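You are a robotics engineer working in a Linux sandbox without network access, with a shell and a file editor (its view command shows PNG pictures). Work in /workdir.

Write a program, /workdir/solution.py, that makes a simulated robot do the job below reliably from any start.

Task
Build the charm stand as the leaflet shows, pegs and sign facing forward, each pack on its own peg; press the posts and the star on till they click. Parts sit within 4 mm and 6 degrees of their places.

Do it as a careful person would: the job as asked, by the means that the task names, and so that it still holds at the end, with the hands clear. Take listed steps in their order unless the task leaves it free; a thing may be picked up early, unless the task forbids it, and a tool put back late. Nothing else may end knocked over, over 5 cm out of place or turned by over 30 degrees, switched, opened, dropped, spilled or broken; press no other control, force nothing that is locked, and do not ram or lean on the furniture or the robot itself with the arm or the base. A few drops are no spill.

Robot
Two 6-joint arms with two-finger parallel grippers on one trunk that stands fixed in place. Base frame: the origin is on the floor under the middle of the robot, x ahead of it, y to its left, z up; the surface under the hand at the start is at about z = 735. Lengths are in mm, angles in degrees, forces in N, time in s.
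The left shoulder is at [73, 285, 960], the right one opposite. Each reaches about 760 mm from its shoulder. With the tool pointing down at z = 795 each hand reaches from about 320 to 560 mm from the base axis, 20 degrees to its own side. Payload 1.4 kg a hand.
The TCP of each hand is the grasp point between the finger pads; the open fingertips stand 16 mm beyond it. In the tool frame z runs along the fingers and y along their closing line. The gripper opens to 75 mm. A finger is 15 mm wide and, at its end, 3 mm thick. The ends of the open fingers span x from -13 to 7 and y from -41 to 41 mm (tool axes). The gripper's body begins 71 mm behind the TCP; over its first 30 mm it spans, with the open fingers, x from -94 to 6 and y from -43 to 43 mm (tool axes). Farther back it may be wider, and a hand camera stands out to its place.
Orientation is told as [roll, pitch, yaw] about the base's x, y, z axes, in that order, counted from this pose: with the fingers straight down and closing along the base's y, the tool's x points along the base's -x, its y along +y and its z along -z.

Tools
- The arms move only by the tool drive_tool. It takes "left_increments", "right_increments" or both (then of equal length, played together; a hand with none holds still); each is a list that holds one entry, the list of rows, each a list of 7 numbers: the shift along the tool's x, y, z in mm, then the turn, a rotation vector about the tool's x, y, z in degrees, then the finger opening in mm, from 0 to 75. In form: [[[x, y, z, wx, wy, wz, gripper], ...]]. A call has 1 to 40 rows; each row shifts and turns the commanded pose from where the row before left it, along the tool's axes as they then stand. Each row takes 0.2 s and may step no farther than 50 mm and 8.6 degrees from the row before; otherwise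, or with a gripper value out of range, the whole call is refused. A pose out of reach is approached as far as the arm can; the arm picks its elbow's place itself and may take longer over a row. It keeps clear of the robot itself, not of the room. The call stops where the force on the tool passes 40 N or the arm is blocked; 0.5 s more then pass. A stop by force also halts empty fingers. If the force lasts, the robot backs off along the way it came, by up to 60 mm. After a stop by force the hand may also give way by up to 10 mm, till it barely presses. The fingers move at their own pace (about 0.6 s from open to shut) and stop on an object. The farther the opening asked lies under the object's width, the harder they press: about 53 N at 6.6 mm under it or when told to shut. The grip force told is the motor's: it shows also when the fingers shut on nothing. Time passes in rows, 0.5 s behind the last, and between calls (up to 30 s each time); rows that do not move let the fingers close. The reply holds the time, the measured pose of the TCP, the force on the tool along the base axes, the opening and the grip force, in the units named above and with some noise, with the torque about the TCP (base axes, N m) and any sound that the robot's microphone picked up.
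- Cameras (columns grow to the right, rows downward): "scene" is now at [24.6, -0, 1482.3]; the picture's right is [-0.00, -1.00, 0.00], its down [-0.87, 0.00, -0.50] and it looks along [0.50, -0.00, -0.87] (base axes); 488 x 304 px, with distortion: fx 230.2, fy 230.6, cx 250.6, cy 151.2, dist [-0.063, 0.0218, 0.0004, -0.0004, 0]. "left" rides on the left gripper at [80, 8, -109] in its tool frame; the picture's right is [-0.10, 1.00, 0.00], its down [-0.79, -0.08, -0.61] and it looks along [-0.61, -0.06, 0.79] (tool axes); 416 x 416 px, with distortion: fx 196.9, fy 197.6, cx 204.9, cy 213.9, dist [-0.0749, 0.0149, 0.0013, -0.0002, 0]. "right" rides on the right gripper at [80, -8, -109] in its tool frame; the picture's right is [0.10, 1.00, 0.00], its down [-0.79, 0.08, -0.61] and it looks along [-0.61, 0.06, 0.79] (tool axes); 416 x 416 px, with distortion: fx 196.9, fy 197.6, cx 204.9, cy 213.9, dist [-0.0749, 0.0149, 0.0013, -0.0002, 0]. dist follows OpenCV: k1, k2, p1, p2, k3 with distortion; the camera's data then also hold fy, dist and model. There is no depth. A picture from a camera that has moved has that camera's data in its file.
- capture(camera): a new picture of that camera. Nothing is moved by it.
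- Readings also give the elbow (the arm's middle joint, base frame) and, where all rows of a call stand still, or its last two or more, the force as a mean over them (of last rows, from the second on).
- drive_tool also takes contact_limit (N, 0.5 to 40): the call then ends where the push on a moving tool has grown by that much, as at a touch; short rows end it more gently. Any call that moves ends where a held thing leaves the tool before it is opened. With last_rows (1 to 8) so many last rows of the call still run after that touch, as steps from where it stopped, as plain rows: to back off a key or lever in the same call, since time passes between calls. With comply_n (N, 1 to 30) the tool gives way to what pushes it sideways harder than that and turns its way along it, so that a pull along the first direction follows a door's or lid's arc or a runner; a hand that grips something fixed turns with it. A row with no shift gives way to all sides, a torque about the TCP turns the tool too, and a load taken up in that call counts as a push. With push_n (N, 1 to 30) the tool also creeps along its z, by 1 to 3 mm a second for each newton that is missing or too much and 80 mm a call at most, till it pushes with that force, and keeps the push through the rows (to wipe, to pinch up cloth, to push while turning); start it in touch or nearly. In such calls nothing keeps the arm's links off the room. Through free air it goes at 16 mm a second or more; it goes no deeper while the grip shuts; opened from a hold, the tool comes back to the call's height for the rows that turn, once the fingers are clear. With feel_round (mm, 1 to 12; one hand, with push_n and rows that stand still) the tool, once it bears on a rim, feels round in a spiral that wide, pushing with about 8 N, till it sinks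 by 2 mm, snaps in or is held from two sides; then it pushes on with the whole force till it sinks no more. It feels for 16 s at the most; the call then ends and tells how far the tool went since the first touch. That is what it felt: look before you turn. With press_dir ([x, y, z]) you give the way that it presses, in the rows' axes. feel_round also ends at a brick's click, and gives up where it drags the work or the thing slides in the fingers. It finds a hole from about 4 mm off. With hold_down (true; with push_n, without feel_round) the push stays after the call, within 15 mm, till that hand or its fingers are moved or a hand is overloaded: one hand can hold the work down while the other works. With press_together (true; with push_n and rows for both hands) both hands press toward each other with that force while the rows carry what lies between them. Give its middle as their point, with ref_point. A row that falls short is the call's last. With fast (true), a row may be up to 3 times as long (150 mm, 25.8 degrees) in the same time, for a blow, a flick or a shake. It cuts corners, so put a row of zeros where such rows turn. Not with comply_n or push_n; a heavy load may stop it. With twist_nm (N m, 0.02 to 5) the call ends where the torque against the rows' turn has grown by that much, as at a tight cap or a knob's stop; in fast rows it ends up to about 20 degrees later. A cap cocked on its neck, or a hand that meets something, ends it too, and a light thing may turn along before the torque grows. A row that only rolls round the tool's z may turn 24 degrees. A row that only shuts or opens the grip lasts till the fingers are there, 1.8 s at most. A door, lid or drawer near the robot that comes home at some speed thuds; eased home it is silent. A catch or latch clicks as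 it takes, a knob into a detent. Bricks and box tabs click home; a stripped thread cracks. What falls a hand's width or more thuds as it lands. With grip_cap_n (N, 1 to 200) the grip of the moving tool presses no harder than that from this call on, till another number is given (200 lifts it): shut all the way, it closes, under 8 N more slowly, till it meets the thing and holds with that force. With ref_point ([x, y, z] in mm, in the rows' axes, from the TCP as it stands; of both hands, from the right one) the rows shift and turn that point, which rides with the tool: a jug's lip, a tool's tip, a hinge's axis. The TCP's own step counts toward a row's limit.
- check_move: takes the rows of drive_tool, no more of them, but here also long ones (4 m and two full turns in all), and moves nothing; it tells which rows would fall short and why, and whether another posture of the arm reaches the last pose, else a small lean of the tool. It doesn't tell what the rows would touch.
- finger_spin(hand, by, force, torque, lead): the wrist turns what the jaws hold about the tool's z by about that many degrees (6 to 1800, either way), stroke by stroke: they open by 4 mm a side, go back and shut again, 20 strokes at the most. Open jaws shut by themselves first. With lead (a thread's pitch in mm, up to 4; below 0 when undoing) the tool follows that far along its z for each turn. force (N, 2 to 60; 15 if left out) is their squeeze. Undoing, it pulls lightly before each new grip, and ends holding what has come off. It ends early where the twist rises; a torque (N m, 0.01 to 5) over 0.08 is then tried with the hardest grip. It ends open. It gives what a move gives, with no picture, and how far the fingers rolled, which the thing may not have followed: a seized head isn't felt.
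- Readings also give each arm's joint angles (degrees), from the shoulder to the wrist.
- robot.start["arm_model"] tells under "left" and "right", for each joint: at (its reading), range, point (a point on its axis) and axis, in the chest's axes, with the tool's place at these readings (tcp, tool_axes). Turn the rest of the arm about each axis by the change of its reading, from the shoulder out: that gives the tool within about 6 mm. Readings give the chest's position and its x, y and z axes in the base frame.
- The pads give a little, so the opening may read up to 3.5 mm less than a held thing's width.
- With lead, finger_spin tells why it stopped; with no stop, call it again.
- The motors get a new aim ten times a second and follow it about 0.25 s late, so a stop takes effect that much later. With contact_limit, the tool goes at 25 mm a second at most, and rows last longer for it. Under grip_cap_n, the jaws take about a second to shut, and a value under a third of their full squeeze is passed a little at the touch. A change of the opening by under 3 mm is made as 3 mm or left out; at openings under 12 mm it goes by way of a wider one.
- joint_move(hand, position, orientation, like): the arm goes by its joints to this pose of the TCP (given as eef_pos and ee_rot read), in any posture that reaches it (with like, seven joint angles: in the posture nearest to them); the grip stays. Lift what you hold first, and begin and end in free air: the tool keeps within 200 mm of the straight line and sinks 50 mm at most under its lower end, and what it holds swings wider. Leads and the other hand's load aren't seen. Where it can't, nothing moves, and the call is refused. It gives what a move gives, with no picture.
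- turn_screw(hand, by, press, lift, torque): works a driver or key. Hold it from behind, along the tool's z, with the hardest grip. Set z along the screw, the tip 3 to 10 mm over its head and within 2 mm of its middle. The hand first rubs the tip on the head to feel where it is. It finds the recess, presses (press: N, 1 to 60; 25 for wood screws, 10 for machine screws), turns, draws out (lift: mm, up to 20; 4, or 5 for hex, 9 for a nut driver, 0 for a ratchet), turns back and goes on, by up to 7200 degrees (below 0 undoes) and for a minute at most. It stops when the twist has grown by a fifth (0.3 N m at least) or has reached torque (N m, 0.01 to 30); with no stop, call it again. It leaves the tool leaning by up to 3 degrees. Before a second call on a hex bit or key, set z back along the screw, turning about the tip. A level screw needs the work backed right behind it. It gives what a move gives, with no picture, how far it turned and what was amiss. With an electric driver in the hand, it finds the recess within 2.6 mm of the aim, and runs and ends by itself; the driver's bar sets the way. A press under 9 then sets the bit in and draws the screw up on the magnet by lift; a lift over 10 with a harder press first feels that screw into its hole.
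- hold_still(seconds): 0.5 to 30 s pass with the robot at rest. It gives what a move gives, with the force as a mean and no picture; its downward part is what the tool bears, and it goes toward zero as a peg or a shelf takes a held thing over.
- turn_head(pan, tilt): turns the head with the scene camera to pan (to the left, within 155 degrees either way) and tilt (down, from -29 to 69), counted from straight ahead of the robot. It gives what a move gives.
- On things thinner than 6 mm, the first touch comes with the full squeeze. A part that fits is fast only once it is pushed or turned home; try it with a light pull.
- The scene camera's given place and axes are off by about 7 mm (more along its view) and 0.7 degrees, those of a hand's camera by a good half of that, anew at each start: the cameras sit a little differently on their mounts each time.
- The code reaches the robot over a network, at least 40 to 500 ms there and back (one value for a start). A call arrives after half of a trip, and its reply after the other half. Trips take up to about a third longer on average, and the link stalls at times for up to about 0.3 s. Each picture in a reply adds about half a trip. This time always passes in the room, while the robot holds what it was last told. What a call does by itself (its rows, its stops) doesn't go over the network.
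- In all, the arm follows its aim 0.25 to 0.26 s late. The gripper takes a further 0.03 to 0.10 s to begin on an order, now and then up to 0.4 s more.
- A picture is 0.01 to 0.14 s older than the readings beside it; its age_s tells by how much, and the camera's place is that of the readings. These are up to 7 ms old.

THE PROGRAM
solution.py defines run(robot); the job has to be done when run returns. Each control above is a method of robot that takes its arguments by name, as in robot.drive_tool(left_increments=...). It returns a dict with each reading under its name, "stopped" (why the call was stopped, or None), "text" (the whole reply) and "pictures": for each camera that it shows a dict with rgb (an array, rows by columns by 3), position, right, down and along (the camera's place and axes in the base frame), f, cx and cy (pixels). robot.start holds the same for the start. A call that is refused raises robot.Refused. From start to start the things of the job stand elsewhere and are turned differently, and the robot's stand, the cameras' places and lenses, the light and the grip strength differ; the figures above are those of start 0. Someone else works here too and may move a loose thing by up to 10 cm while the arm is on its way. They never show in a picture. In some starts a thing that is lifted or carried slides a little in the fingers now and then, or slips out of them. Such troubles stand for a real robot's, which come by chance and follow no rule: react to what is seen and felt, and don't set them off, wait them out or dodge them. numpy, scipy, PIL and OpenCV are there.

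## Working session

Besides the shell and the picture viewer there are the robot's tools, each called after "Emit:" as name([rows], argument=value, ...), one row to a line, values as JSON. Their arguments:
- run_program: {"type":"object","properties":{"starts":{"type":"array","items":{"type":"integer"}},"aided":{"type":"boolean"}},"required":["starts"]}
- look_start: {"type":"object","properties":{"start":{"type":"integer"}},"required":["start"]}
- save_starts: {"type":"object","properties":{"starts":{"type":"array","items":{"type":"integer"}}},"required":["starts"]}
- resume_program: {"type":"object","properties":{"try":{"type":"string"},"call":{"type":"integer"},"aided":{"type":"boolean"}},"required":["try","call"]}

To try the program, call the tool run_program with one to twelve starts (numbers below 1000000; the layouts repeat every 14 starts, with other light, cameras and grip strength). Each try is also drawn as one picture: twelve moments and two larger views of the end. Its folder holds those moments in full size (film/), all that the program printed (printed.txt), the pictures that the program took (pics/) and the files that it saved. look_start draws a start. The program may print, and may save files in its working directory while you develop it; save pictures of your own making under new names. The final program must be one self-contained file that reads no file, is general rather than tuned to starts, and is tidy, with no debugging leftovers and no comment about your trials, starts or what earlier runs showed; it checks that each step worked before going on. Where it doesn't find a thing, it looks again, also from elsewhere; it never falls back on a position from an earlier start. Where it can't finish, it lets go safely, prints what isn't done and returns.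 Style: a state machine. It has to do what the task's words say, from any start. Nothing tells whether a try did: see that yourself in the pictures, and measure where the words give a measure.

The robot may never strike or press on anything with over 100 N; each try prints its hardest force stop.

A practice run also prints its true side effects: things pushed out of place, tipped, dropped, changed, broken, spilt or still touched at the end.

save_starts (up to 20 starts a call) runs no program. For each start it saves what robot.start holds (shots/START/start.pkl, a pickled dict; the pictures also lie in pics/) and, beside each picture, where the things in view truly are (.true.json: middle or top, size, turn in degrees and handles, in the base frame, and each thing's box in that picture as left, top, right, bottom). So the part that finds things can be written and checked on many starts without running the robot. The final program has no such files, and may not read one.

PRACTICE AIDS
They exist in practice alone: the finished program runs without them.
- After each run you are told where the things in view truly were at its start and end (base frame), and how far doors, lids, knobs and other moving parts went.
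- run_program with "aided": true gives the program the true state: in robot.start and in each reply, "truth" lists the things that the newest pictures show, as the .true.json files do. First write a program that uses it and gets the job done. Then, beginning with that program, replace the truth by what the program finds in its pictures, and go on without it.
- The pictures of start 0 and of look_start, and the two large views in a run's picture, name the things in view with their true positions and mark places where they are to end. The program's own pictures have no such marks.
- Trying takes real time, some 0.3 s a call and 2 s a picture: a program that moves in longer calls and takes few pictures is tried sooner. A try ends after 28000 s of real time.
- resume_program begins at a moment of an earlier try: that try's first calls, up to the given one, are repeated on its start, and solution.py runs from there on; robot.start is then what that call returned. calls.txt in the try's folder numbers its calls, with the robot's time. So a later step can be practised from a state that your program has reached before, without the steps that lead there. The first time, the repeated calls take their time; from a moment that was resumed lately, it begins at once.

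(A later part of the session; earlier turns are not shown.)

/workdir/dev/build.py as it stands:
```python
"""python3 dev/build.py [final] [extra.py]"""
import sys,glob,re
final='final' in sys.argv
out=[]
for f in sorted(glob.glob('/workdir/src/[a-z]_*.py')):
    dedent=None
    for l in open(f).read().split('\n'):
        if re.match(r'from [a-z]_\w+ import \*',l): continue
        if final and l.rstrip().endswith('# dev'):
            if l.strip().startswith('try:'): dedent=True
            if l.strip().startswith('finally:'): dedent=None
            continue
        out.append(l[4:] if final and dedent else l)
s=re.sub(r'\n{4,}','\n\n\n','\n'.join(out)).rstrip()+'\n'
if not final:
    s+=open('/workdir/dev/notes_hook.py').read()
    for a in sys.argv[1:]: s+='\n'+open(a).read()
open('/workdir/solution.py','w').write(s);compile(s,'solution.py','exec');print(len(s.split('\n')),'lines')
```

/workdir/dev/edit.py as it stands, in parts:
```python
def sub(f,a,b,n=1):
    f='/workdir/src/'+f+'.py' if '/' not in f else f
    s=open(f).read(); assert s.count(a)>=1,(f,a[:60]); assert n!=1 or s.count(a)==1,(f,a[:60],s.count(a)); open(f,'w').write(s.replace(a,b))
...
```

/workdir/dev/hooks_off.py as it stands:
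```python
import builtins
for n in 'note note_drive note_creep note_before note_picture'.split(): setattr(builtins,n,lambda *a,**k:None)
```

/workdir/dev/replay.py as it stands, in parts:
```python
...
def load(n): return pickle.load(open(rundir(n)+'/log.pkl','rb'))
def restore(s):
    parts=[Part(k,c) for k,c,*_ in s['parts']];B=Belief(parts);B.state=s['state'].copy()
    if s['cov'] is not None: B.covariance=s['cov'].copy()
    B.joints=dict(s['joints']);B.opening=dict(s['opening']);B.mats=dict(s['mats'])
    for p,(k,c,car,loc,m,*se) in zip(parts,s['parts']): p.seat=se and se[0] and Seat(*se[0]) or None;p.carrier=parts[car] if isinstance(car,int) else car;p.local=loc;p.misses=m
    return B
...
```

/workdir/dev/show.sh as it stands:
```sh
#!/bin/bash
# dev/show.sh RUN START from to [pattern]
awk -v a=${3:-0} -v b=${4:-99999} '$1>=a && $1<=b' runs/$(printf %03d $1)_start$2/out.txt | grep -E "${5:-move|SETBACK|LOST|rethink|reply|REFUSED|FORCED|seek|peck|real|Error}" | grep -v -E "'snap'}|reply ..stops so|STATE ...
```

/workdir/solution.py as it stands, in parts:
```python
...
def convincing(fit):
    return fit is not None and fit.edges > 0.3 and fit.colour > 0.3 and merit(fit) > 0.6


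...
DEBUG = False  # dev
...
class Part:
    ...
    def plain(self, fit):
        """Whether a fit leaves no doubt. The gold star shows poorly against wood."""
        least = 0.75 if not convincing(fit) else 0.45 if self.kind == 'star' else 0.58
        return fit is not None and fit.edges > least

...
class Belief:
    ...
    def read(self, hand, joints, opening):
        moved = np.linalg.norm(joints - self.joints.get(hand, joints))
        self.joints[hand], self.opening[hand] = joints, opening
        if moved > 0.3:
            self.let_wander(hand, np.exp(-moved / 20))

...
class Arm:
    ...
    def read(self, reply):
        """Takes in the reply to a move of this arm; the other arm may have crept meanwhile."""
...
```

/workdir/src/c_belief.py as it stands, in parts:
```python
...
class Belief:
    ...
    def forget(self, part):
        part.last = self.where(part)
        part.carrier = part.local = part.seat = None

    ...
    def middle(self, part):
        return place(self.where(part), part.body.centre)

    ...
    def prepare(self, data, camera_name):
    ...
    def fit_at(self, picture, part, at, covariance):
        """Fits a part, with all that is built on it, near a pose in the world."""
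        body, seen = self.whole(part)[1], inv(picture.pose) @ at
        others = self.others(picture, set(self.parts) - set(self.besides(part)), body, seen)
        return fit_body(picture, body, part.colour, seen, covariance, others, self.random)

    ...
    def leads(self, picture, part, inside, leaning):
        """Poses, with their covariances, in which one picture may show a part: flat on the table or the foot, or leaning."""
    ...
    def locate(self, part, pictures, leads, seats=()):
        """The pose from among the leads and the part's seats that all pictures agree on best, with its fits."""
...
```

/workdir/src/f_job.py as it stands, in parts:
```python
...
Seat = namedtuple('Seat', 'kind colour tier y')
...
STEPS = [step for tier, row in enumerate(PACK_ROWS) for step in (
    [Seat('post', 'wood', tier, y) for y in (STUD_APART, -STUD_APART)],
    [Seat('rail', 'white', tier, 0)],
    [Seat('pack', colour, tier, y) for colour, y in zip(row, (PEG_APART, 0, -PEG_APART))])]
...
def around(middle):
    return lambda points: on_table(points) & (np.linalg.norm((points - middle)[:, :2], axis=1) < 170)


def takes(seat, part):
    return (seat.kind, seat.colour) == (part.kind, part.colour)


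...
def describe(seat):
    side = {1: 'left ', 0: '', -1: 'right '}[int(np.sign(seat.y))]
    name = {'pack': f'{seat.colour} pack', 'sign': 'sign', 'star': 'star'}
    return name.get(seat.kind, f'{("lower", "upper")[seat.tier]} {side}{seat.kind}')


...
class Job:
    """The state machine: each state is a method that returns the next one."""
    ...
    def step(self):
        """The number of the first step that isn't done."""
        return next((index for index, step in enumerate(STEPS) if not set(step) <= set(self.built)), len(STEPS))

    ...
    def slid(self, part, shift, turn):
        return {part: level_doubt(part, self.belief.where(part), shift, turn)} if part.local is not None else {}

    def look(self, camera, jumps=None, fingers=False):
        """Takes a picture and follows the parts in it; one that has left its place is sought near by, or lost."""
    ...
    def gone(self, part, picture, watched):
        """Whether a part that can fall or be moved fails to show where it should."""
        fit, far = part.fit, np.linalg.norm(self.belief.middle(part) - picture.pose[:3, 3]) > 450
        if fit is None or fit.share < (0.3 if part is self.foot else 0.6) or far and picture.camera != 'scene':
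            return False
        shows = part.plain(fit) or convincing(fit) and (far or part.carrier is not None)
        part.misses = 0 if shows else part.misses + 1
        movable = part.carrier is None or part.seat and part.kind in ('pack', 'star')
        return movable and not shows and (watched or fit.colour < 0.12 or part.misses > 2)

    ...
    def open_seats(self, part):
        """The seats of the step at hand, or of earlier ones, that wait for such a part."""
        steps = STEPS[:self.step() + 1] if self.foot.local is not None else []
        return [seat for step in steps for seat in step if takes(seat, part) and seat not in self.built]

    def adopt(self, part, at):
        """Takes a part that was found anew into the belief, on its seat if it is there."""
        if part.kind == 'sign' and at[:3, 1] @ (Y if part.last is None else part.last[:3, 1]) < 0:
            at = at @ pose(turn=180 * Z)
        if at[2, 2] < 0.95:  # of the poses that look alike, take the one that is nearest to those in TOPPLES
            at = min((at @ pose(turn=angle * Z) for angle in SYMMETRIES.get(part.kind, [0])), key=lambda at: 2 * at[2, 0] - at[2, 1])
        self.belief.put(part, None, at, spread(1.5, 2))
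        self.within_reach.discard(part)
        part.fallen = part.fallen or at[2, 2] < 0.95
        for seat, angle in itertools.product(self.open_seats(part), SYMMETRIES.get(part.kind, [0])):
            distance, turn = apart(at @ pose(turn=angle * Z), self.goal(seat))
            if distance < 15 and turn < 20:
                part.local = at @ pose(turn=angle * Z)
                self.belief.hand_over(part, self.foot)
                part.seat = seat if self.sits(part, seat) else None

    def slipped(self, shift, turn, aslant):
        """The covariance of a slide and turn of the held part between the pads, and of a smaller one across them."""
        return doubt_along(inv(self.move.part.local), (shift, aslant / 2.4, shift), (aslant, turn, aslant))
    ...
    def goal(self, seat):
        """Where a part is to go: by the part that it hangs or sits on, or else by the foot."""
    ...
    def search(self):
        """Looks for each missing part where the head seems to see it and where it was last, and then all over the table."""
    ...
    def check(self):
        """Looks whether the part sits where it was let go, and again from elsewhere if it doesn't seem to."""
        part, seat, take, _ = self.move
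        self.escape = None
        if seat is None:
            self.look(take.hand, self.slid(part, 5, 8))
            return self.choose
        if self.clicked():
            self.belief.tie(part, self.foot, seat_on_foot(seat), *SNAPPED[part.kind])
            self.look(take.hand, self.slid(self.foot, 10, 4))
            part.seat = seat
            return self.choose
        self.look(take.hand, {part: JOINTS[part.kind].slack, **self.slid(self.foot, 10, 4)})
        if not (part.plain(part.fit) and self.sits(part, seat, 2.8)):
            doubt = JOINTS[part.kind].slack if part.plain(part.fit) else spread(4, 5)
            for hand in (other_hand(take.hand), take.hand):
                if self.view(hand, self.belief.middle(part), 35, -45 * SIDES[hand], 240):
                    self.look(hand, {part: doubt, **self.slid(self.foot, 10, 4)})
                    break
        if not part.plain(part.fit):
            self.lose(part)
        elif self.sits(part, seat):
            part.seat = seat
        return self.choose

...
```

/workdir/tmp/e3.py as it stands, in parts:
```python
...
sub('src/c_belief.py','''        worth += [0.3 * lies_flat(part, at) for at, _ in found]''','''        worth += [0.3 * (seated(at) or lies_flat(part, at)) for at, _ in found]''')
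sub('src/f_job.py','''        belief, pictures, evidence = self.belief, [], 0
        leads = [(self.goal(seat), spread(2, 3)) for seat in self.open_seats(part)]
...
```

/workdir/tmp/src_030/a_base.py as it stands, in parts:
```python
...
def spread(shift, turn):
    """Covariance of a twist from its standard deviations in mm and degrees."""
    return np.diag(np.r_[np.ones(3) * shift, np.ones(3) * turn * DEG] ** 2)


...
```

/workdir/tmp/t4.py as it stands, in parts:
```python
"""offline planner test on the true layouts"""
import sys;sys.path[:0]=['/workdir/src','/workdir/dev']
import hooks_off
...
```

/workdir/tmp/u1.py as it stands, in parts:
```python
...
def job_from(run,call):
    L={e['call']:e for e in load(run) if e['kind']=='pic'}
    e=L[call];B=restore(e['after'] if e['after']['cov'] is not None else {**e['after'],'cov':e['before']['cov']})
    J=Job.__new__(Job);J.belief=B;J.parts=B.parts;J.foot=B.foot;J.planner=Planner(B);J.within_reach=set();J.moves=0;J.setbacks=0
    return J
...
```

```bash
cd /workdir; cat > tmp/e4.py <<'E'
import sys;sys.path.insert(0,'/workdir/dev')
from edit import *
sub('src/f_job.py','''            self.look(take.hand, self.slid(self.foot, 10, 4))
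            part.seat = seat
            return self.choose
''','''            part.seat = seat
            self.look(take.hand, self.slid(self.foot, 10, 4))
            return self.choose
''')
E
python3 tmp/e4.py; cat > tmp/x5.py <<'E'
import sys;sys.path[:0]=['/workdir/dev','/workdir/tmp']
from u1 import *
import t4
from f_job import *
np.set_printoptions(precision=1,suppress=True,linewidth=200)
run=sys.argv[1]
LL=[e for e in load(run) if e['kind']=='pic']
# for every seat: the first hand picture after it was built
done=set()
for i,e in enumerate(LL):
    seats=[(k,p[5]) for k,p in enumerate(e['before']['parts']) if p[5]]
    new=[(k,s) for k,s in seats if s not in done]
    if not new: continue
    k,s=new[0];done.add(s)
    e=[x for x in LL[:i] if x['camera']!='scene'][-1]
    J=job_from(run,e['call']);B=J.belief
    for p in B.parts:
        if p.seat: p.seat=Seat(*p.seat)
    part=B.parts[k];B.forget(part)
    if part.kind=='pack' and len(done)>6: continue
    d=dict(e['data']);d['rgb']=cv2.imdecode(d['rgb'],1)
    pics=[B.prepare(d,e['camera'])];leads=[]
    for lean in (False,True): leads+=B.leads(pics[-1],part,around(B.middle(B.foot)),lean)
    at,fits=B.locate(part,pics,leads,[J.goal(s) for s in J.open_seats(part)])
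    J.adopt(part,at)
    print(e['call'],describe(Seat(*s)),'->',part.seat and describe(part.seat),[np.array(f[2:])*100 for f in fits],flush=True)
E
python3 tmp/x5.py 30:62 2>&1 | sed 's/array//g';W=170 dev/show.sh 31 81 250 263 "move|LOST|pic|seek"
```

```text
122 lower left post -> lower left post [([ 85. ,  92.5, 100. ])]
161 lower right post -> lower right post [([ 88.6, 100. , 100. ])]
203 lower rail -> lower rail [([92.8, 95.2, 93.9])]
229 blue pack -> blue pack [([ 94. ,  99.7, 100. ])]
272 red pack -> None [([90.8, 76.4, 96.5])]
299 yellow pack -> yellow pack [([87.5, 86.3, 97.9])]
367 upper left post -> upper left post [([ 85.9, 100. , 100. ])]
475 upper right post -> upper right post [([ 87.4, 100. ,  92.2])]
540 upper rail -> upper rail [([ 96.2, 100. ,  64.4])]
731 sign -> sign [([98.7, 99.2, 73.8])]
823 star -> star [([ 84.6,  98.1, 100. ])]
251 pic R *foot:87/99/45 *red:95/84/74
253 pic R *foot:88/97/39 *red:95/90/74
258 pic R *foot:89/100/64 *red:93/93/99
259 pic scene post:15/1/100!
259 seek post None None
259 LOST post
261 pic scene *foot:82/99/96
263 pic R 
```

```bash
cd /workdir; python3 dev/build.py
```

```text
2677 lines
```

Emit:
run_program(starts=[84,88], aided=true)

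```text
start 84: the program ran to its end; ended at 1405 s after 686 calls; force stops 0; side effects: none; picture: runs/032_start84/film.png
truly, at the start (base frame, mm): peg rail middle [325.0, 214.0, 742.0], turned -68.0 degrees; red bear pack middle [459.0, -271.0, 768.0], turned -91.0 degrees; yellow bear pack middle [305.0, -247.0, 768.0], turned -98.0 degrees; blue bear pack middle [512.0, -401.0, 768.0], turned -89.0 degrees; peg rail middle [497.0, 219.0, 742.0], turned -83.0 degrees; pink heart pack middle [346.0, -306.0, 768.0], turned -122.0 degrees; purple heart pack middle [409.0, -320.0, 768.0], turned -82.0 degrees; green heart pack middle [283.0, -403.0, 768.0], turned -86.0 degrees; header sign middle [626.0, 154.0, 757.0], turned -99.0 degrees; square post middle [616.0, -239.0, 782.0], turned -112.0 degrees; square post middle [550.0, -290.0, 782.0], turned -54.0 degrees; square post middle [683.0, -296.0, 782.0], turned -125.0 degrees; square post middle [592.0, -505.0, 782.0], turned -97.0 degrees; star topper middle [552.0, -218.0, 754.0], turned -63.0 degrees; stand foot middle [433.0, -100.0, 751.0], turned -90.0 degrees
truly, at the end (base frame, mm): peg rail middle [434.0, -100.0, 826.0], turned -90.0 degrees; red bear pack middle [425.0, -34.0, 802.0], turned -90.0 degrees; yellow bear pack middle [424.0, -100.0, 802.0], turned -90.0 degrees; blue bear pack middle [425.0, -166.0, 802.0], turned -90.0 degrees; peg rail middle [434.0, -100.0, 906.0], turned -90.0 degrees; pink heart pack middle [424.0, -34.0, 882.0], turned -89.0 degrees; purple heart pack middle [424.0, -100.0, 882.0], turned -91.0 degrees; green heart pack middle [424.0, -166.0, 882.0], turned -91.0 degrees; header sign middle [455.0, -100.0, 935.0], turned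 -90.0 degrees; square post middle [455.0, 12.0, 880.0], turned 0.0 degrees; square post middle [455.0, 12.0, 800.0], turned 90.0 degrees; square post middle [455.0, -212.0, 880.0], turned 0.0 degrees; square post middle [455.0, -212.0, 800.0], turned 0.0 degrees; star topper middle [455.0, -100.0, 969.0], turned -90.0 degrees
Setback: no clear way for the right arm.
The stand is built.

start 88: the program ran to its end; ended at 1309 s after 817 calls; force stops 0; side effects: none; picture: runs/032_start88/film.png
truly, at the start (base frame, mm): peg rail middle [397.0, 342.0, 742.0], turned -96.0 degrees; red bear pack middle [582.0, -201.0, 768.0], turned -92.0 degrees; yellow bear pack middle [474.0, -176.0, 768.0], turned -93.0 degrees; blue bear pack middle [544.0, -383.0, 768.0], turned -86.0 degrees; peg rail middle [506.0, 328.0, 742.0], turned -96.0 degrees; pink heart pack middle [282.0, -240.0, 768.0], turned -105.0 degrees; purple heart pack middle [384.0, -199.0, 768.0], turned -71.0 degrees; green heart pack middle [335.0, -311.0, 768.0], turned -52.0 degrees; header sign middle [595.0, 239.0, 757.0], turned -93.0 degrees; square post middle [607.0, -154.0, 782.0], turned -90.0 degrees; square post middle [540.0, -191.0, 782.0], turned -84.0 degrees; square post middle [438.0, -298.0, 782.0], turned -125.0 degrees; square post middle [564.0, -288.0, 782.0], turned -98.0 degrees; star topper middle [580.0, -4.0, 754.0], turned -115.0 degrees; stand foot middle [433.0, 0.0, 751.0], turned -90.0 degrees
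truly, at the end (base frame, mm): peg rail middle [435.0, 0.0, 906.0], turned -90.0 degrees; red bear pack middle [424.0, 66.0, 802.0], turned -90.0 degrees; yellow bear pack middle [424.0, 0.0, 802.0], turned -90.0 degrees; blue bear pack middle [423.0, -66.0, 802.0], turned -90.0 degrees; peg rail middle [435.0, 0.0, 826.0], turned -90.0 degrees; pink heart pack middle [426.0, 65.0, 882.0], turned -90.0 degrees; purple heart pack middle [426.0, -1.0, 882.0], turned -90.0 degrees; green heart pack middle [425.0, -67.0, 882.0], turned -90.0 degrees; header sign middle [456.0, 0.0, 935.0], turned -90.0 degrees; square post middle [456.0, -112.0, 880.0], turned 0.0 degrees; square post middle [456.0, -112.0, 800.0], turned 92.0 degrees; square post middle [455.0, 112.0, 880.0], turned 0.0 degrees; square post middle [455.0, 112.0, 800.0], turned -90.0 degrees; star topper middle [456.0, 0.0, 969.0], turned -91.0 degrees; paint middle [268.0, -799.0, 762.0], turned -90.0 degrees
Setback: the right arm was stopped: stopped in row 8 (right hand): the held thing left the tool; the commanded pose is now the measured one.
The stand is built.
```

```bash
cd /workdir; W=150 dev/show.sh 32 84 0 2000 "move|SETBACK|LOST|rethink|real|reply" | cut -c1-140; echo; W=150 dev/show.sh 32 88 0 2000 "SETBACK|LOST|rethink|real|reply|inspect"
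```

```text
24 move post post0@112 <R w22 at[548 -282 780] p22 y-51 c0.1> <R w22 at[455 10 799] p22 y90 c0.2>
58 move post post0@-112 <R w22 at[589 -501 780] p29 y-7 c0.2> <R w22 at[456 -215 798] p30 y90 c0.4>
93 move rail rail0@0 <L w22 at[329 259 755] p29 y-67 c0.0> <L w22 at[456 -60 839] p29 y-89 c0.5>
145 move blue pack pack0@-66 <R w40 at[508 -398 759] p37 y1 c0.1> <R w40 at[420 -164 793] p37 y0 c0.8>
175 move red pack None <R w18 at[461 -273 769] p22 y89 c1.1> <R w18 at[510 -365 769] p22 y90 c1.1>
199 LOST blue pack
205 move red pack pack0@66 <R w40 at[505 -359 759] p37 y0 c0.1> <R w40 at[420 -33 794] p37 y0 c0.9>
234 move yellow pack None <R w40 at[301 -245 781] p15 y-8 c1.4> <R w40 at[282 -220 781] p14 y-60 c1.4>
254 LOST blue pack
260 move yellow pack pack0@0 <R w40 at[283 -219 759] p37 y-60 c0.1> <R w40 at[420 -98 793] p37 y0 c2.1>
290 move post post1@112 <R w22 at[613 -234 794] p29 y-21 c2.6> <R w22 at[455 9 892] p30 y90 c1.1>
328 LOST blue pack
334 move post post1@-112 <R w22 at[681 -290 778] p44 y-34 c2.5> <R w22 at[457 -216 876] p45 y90 c1.5>
346 rethink post post1@-112 <R w22 at[457 -224 875] p43 y90 c1.4>
370 LOST blue pack
376 move rail rail1@0 <L w22 at[513 263 755] p37 y-83 c0.2> <L w22 at[456 -59 919] p37 y-89 c1.2>
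425 LOST blue pack
431 move pink pack pack1@66 <R w40 at[344 -302 759] p37 y-31 c0.1> <R w40 at[420 -32 874] p37 y0 c0.9>
465 move purple pack pack1@0 <R w40 at[406 -319 769] p37 y8 c0.6> <R w40 at[420 -98 884] p37 y0 c1.7>
499 move green pack None <R w40 at[283 -401 762] p0 y3 c1.2> <R w40 at[284 -312 762] p0 y-59 c1.2>
520 LOST blue pack
526 move green pack pack1@-66 <R w40 at[282 -310 759] p37 y-59 c0.1> <R w40 at[420 -164 873] p37 y0 c2.1>
529 SETBACK no clear way for the R arm
530 LOST blue pack
536 move green pack pack1@-66 <L w40 at[282 -309 758] p52 y-59 c0.6> <L w40 at[420 -164 872] p52 y0 c1.7>
574 move sign sign1@0 <L w5.4 at[620 159 788] p52 y-8 c3.1> <L w5.4 at[448 -98 966] p52 y0 c5.3>
619 move star star1@0 <R w32.4 at[551 -217 770] p22 y27 c2.1> <R w32.4 at[451 -99 985] p22 y0 c2.0>
686 real 1266.84 cpu 520.55

124 reply {'stopped': 'stopped in row 8 (R hand): the held thing L the tool; ', 'heard': 'thud'}
124 SETBACK the R arm was stopped: stopped in row 8 (R hand): the held thing L the tool; 
124 LOST post
130 inspect post ([546.4 -182.4 779.4] [0 -0 1]) 1.00 (0.89 1.00 1.00)
132 inspect post ([544.7 -182.8 781.9] [0 -0 1]) 2.00 (0.89 1.00 1.00) (0.87 0.90 1.00)
153 rethink post post0@-112 <R w22 at[466 -127 798] p33 y90 c0.4>
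513 LOST red pack
518 inspect red pack ([438.9 66.9 792.9] [-0 -0 1]) 0.95 (0.84 0.90 0.95)
520 inspect red pack ([432.7 68.3 801 ] [-0 -0 1]) 1.94 (0.85 0.88 0.96) (0.84 0.93 0.98)
817 real 1050.81 cpu 284.23
```

```bash
cd /workdir; W=170 dev/show.sh 32 84 170 260 "pic scene|LOST|seek|blue" | head -20; python3 dev/replay.py 32:84 "[199,254]" 7 2 "(255,125,335,195)" | tail -1
```

```text
174 pic R *foot:91/98/83 *blue:95/99/99
174 sits blue pack 0.75 [-0.6 0.1 -0.6] [-0.4 0.4 0.1]
174 sits blue pack 0.75 [-0.6 0.1 -0.6] [-0.4 0.4 0.1]
175 pic scene *foot:79/99/61
199 pic scene *foot:79/99/97 blue:70/6/95!
199 seek blue pack None None
199 LOST blue pack
201 pic scene *foot:78/90/100
203 inspect blue pack ([425.7 -164.5 801.3] [-0 -0 1]) 0.97 (0.88 0.78 0.97)
205 inspect blue pack ([425.7 -164.2 800.9] [0 -0 1]) 1.89 (0.88 0.78 0.96) (0.85 0.88 0.93)
205 sits blue pack 1.86 [0.1 -0.3 -1.9] [-0.3 0.1 -1.3]
234 pic scene *foot:92/99/5
254 pic scene *foot:81/98/75 blue:69/9/85!
254 seek blue pack None None
254 LOST blue pack
256 pic scene *foot:80/88/99
258 inspect blue pack ([426.3 -164.3 799.8] [-0 -0 1]) 0.96 (0.88 0.75 0.96)
260 inspect blue pack ([425.6 -164.3 801.1] [0 -0 1]) 1.89 (0.88 0.75 0.96) (0.87 0.83 0.93)
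260 sits blue pack 1.86 [0 -0.5 -1.8] [-0.3 -0.2 -0.9]
```

View /workdir/tmp/a.png

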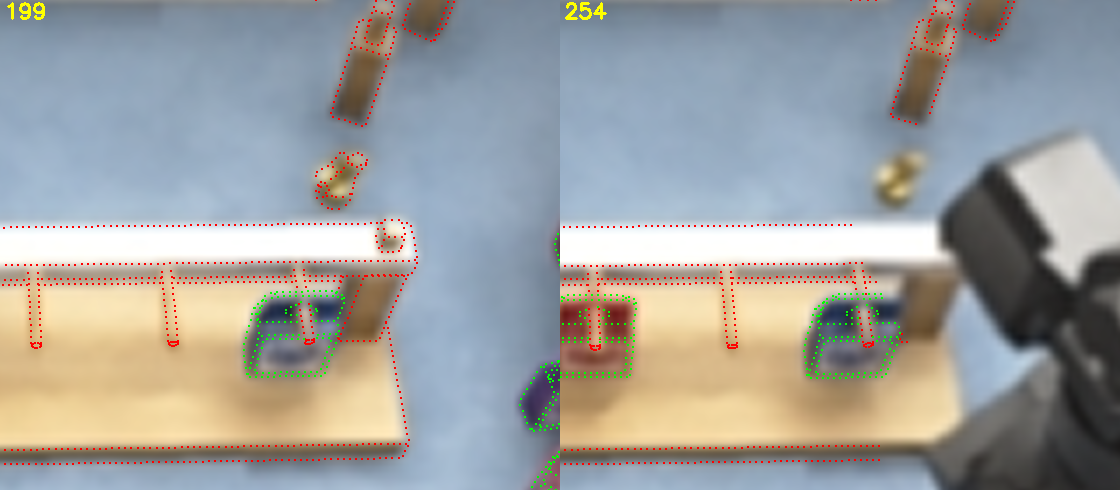

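```bash
cd /workdir; cat > tmp/x6.py <<'E'
import sys;sys.path[:0]=['/workdir/dev','/workdir/tmp']
from u1 import *
import t4
from f_job import *
pres,absent=[],[]
for run in ['32:84','32:88','30:62','30:64','30:65','30:67','28:44','28:47','28:52','28:54']:
  for e in load(run):
    if e['kind']!='pic' or e['camera']!='scene': continue
    for p,f in zip(e['before']['parts'],e['fits']):
        if p[0] in('pack','star') and p[5] and f and f[2]>.6: pres.append((p[0]=='star',f[0],f[1]))
    B=restore(e['after'] if e['after']['cov'] is not None else {**e['after'],'cov':e['before']['cov']})
    J=Job.__new__(Job);J.belief=B;J.parts=B.parts;J.foot=B.foot
    for p in B.parts:
        if p.seat: p.seat=Seat(*p.seat)
    if not J.built or B.foot.local is None: continue
    seats=[s for s in STEPS[min(J.step(),len(STEPS)-1)] if s.kind in('pack','star') and s not in J.built]
    if not seats: continue
    d=dict(e['data']);d['rgb']=cv2.imdecode(d['rgb'],1);pic=B.prepare(d,'scene')
    for s in seats:
        part=[p for p in B.parts if takes(s,p)][0]
        f=B.fit_at(pic,part,J.goal(s),spread(1.5,1.5))
        if f and f.share>.6: absent.append((s.kind=='star',f.edges,f.colour))
np.set_printoptions(precision=2,suppress=True)
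for n,a in (('present',pres),('absent',absent)):
  for k in (0,1):
    b=np.array([x[1:] for x in a if x[0]==k])
    if len(b): print(n,['pack','star'][k],len(b),'edges',np.percentile(b[:,0],[0,2,10,50,90,98,100]),'colour',np.percentile(b[:,1],[0,2,10,50,90,98,100]))
b=np.array([x[1:] for x in pres]);print(b[b[:,1]<.3].T)
E
python3 tmp/x6.py
```

```text
present pack 449 edges [0.35 0.59 0.62 0.68 0.76 0.78 0.81] colour [0.07 0.14 0.41 0.8  1.   1.   1.  ]
present star 1 edges [0.74 0.74 0.74 0.74 0.74 0.74 0.74] colour [0.9 0.9 0.9 0.9 0.9 0.9 0.9]
absent pack 113 edges [0.11 0.14 0.17 0.29 0.41 0.72 0.77] colour [0.   0.   0.   0.   0.04 0.87 0.9 ]
absent star 30 edges [0.38 0.39 0.41 0.41 0.42 0.44 0.48] colour [0.   0.   0.   0.   0.   0.01 0.04]
[[0.7  0.7  0.72 0.73 0.73 0.7  0.71 0.7  0.74 0.76 0.75 0.76 0.75 0.76 0.76 0.69 0.68 0.68 0.69 0.7  0.72 0.72 0.73]
 [0.07 0.09 0.09 0.09 0.1  0.1  0.1  0.2  0.09 0.07 0.14 0.27 0.28 0.28 0.29 0.22 0.26 0.25 0.27 0.29 0.2  0.18 0.17]]
```

```bash
cd /workdir; cat > tmp/e5.py <<'E'
import sys;sys.path.insert(0,'/workdir/dev')
from edit import *
sub('src/f_job.py','''        shows = part.plain(fit) or convincing(fit) and (far or part.carrier is not None)
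''','''        outlined = far and part.seat and fit.edges > 0.55  # from afar, the wood behind it spoils a part's colour
        shows = part.plain(fit) or outlined or convincing(fit) and (far or part.carrier is not None)
''')
E
python3 tmp/e5.py; cat > dev/lint.py <<'E'
import ast,re,collections
s=open('/workdir/solution.py').read();t=ast.parse(s)
words=collections.Counter(re.findall(r'\w+',s))
defs=set()
for n in ast.walk(t):
    if isinstance(n,(ast.FunctionDef,ast.ClassDef)): defs.add(n.name)
    if isinstance(n,ast.Name) and isinstance(n.ctx,ast.Store): defs.add(n.id)
    if isinstance(n,ast.Attribute) and isinstance(n.ctx,ast.Store): defs.add(n.attr)
    if isinstance(n,ast.arg): defs.add(n.arg)
print('once',[d for d in defs if words[d]==1])
import builtins
known=defs|set(dir(builtins))|{'itertools','Counter','namedtuple','cv2','np','block_diag','ConvexHull','Rotation','setback'}
print('undefined',{n.id for n in ast.walk(t) if isinstance(n,ast.Name) and n.id not in known})
for f in ast.walk(t):
    if isinstance(f,ast.FunctionDef):
        st={n.id for n in ast.walk(f) if isinstance(n,ast.Name) and isinstance(n.ctx,ast.Store)}|{a.arg for a in f.args.args}
        ld={n.id for n in ast.walk(f) if isinstance(n,ast.Name) and isinstance(n.ctx,ast.Load)}
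        u=st-ld-{'_','self'}
        if u: print('unused',f.name,u)
L=s.split('\n');print(len(L),'lines; long:',collections.Counter(len(l)//10*10 for l in L if len(l)>120))
print([l for l in L if re.search(r'# dev|note|DEBUG|_sys|start \d|run \d',l)])
E
python3 dev/build.py final; python3 dev/lint.py; awk 'length>120{print FILENAME":"FNR": "length}' src/*.py | wc -l; grep -v '# dev$' -n src/*.py | awk -F: '{l=$0; sub(/^[^:]*:[^:]*:/,"",l); if(length(l)>120) print $1":"$2":"l}' | sed 's/^src.//; s/  */ /g' | cut -c1-190
```

```text
2568 lines
once ['__getitem__', '__str__']
undefined set()
unused clearings {'index'}
unused tugs {'index'}
unused recover {'seat'}
2568 lines; long: Counter({120: 27, 130: 9, 150: 1})
[]
40
a_base.py:268: whole.edges += list(np.c_[place(at, a), place(at, b), normal @ at[:3, :3].T, other_normal @ at[:3, :3].T, rounded])
a_base.py:311: body.outline(rectangle(34, 34, 0, 21.2), face @ pose(-9 * X) @ FRONT).outline(hole, face @ pose(-1.3 * X) @ FRONT)
a_base.py:336:TRUNKS = {hand: Body().block(rectangle(136, 896, 108), TABLE, 860).block(circle(70) + (60, 300 * side), 860, 1080).done()
b_vision.py:185: edges = picture.lookup(picture.edge_maps(blur), pixels[..., :count, :], direction) @ marks.weight / marks.weight.sum()
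b_vision.py:278: points = place(seen, np.r_[marks.points, marks.spots, body.filling]) + ((spots - centre) @ camera[:3, :3])[:, None]
c_belief.py:77: return [part] + rigid, joined([(part.body, np.eye(4))] + [(r.body, r.local) for r in rigid]) if rigid else part.body
c_belief.py:260: width = sum(np.arcsin(min((r + 15) / np.linalg.norm(c), 1)) for r, c in ((body.radius, a), (other_body.radius, b)))
c_belief.py:344: return picture.covered((other.body, self.where(other)) for other in self.besides(part) if with_foot or other is not self.foot)
c_belief.py:358: twins = [other for other in self.besides(part) if (other.kind, other.colour, other.carrier) == (part.kind, part.colour, None)]
c_belief.py:376: """Poses, with their covariances, in which one picture may show a part: flat on the table or the foot, or leaning."""
c_belief.py:378: return inside(points) & (self.foot.body.distance(place(inv(self.where(self.foot)), points) * (1, 1, 0)) < 20)
c_belief.py:392: covariance = doubt_along(inv(at) @ frame(aside, np.cross(sight, aside), sight, centre), (3, 3, 16), 9)
d_motion.py:142: askew = np.linalg.norm(turn) > angle * ease or np.linalg.norm((lags[0] - lag) @ across) > 0.6 * within * ease
e_plan.py:57:GRIPS = {kind: [grip for grip in grips if gap(gripper_body('left', grip.width + 8), grip.tool, BODIES[kind], np.eye(4), 2) > 1]
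e_plan.py:87: return [(gripper_body(hand, belief.opening[hand]), belief.where(hand)), (belief.links(hand, 45).done(), np.eye(4))]
e_plan.py:173: costs = self.candidates(GRIPS[part.kind], start) + np.array([self.candidates(GRIPS[part.kind], spot) for spot in goals])
e_plan.py:202: skews = [(pose(10 * Z, (a, 0, b)) @ pose(-10 * Z), np.hypot(a, b)) for a, b in itertools.product(range(-24, 25, 12), repeat=2)]
e_plan.py:219: rests = [pose(turn=yaw * Z) for yaw in (range(0, 360, 20) if part.fallen or part.kind == 'post' else range(-60, 61, 20))]
e_plan.py:221: rests += [pose(turn=yaw * Z) @ body.resting(turn) for turn in TOPPLES[part.kind][:2] for yaw in range(0, 360, 30)]
e_plan.py:322: away = np.minimum(*(np.linalg.norm((tools[:, :3, 3] - end[:3, 3])[:, :2], axis=1) for end in (start, goal))) > 35
e_plan.py:361: for points in sorted((place(at, corners) for body, at in obstacles for corners in body.corners), key=lambda p: p[:, 2].max()):
e_plan.py:375: The rows of `costs` are the start and the goals (`ends` in all), the places to put down at, and the same to take from.
f_job.py:35:VIEWS = [(True, 20, -20), (True, 30, -85), (False, 30, -50), (True, 55, 0), (True, 5, 40), (False, 45, 0)] # near hand?, pitch, yaw
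f_job.py:188: evidence = sum(fit.share * min(fit.edges / 0.8, 1) ** 3 for fit in fits if convincing(fit) and part.plain(fit))
f_job.py:209: at = min((at @ pose(turn=angle * Z) for angle in SYMMETRIES.get(part.kind, [0])), key=lambda at: 2 * at[2, 0] - at[2, 1])
f_job.py:253: """Takes a hand to a pose, or till it is `short` of it, with the other hand out of the way; tells whether it moved."""
f_job.py:331: for body, local in [(self.foot.body, np.eye(4))] + [(BODIES[seat.kind], seat_on_foot(seat)) for seat in SEATS])
f_job.py:340: (BODIES[seat.kind], foot @ seat_on_foot(seat)) for step in STEPS[:index] for seat in step if seat not in built]
f_job.py:392: if part.loose and last_step(part) > index and all(part is not wanted for _, wanted in pairs) and self.shut_in(part):
f_job.py:419: """Moves that take away the nearest of the loose parts round a part or its seat, if those are what hinders it."""
f_job.py:470: """Looks for each missing part where the head seems to see it and where it was last, and then all over the table."""
f_job.py:478: likely = [np.minimum(place(at, part.body.centre), (np.inf, np.inf, TABLE + 60)) for at in (glimpse, part.last)
f_job.py:480: if not any(self.inspect(part, target, 4) for target in likely) and not any(self.inspect(part, target, 1) for target in SWEEP):
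f_job.py:512: for some, moves in [(pairs, self.rescues), *itertools.product((urgent, others), (self.seatings, self.clearings, self.tugs))]:
f_job.py:606: options = (self.planner.access(take.hand, part, take.grip, spot._replace(at=at)) for at in alike(part, spot.at))
f_job.py:672: """Lowers a post or the star till it meets its catch, and presses till it clicks, unless the grip is too flat."""
f_job.py:839: self.look(hand, {**{part: JOINTS[part.kind].slack for part in self.built.values() if part.kind != 'post'}, **self.slid(self.foot, 10, 4)})
```

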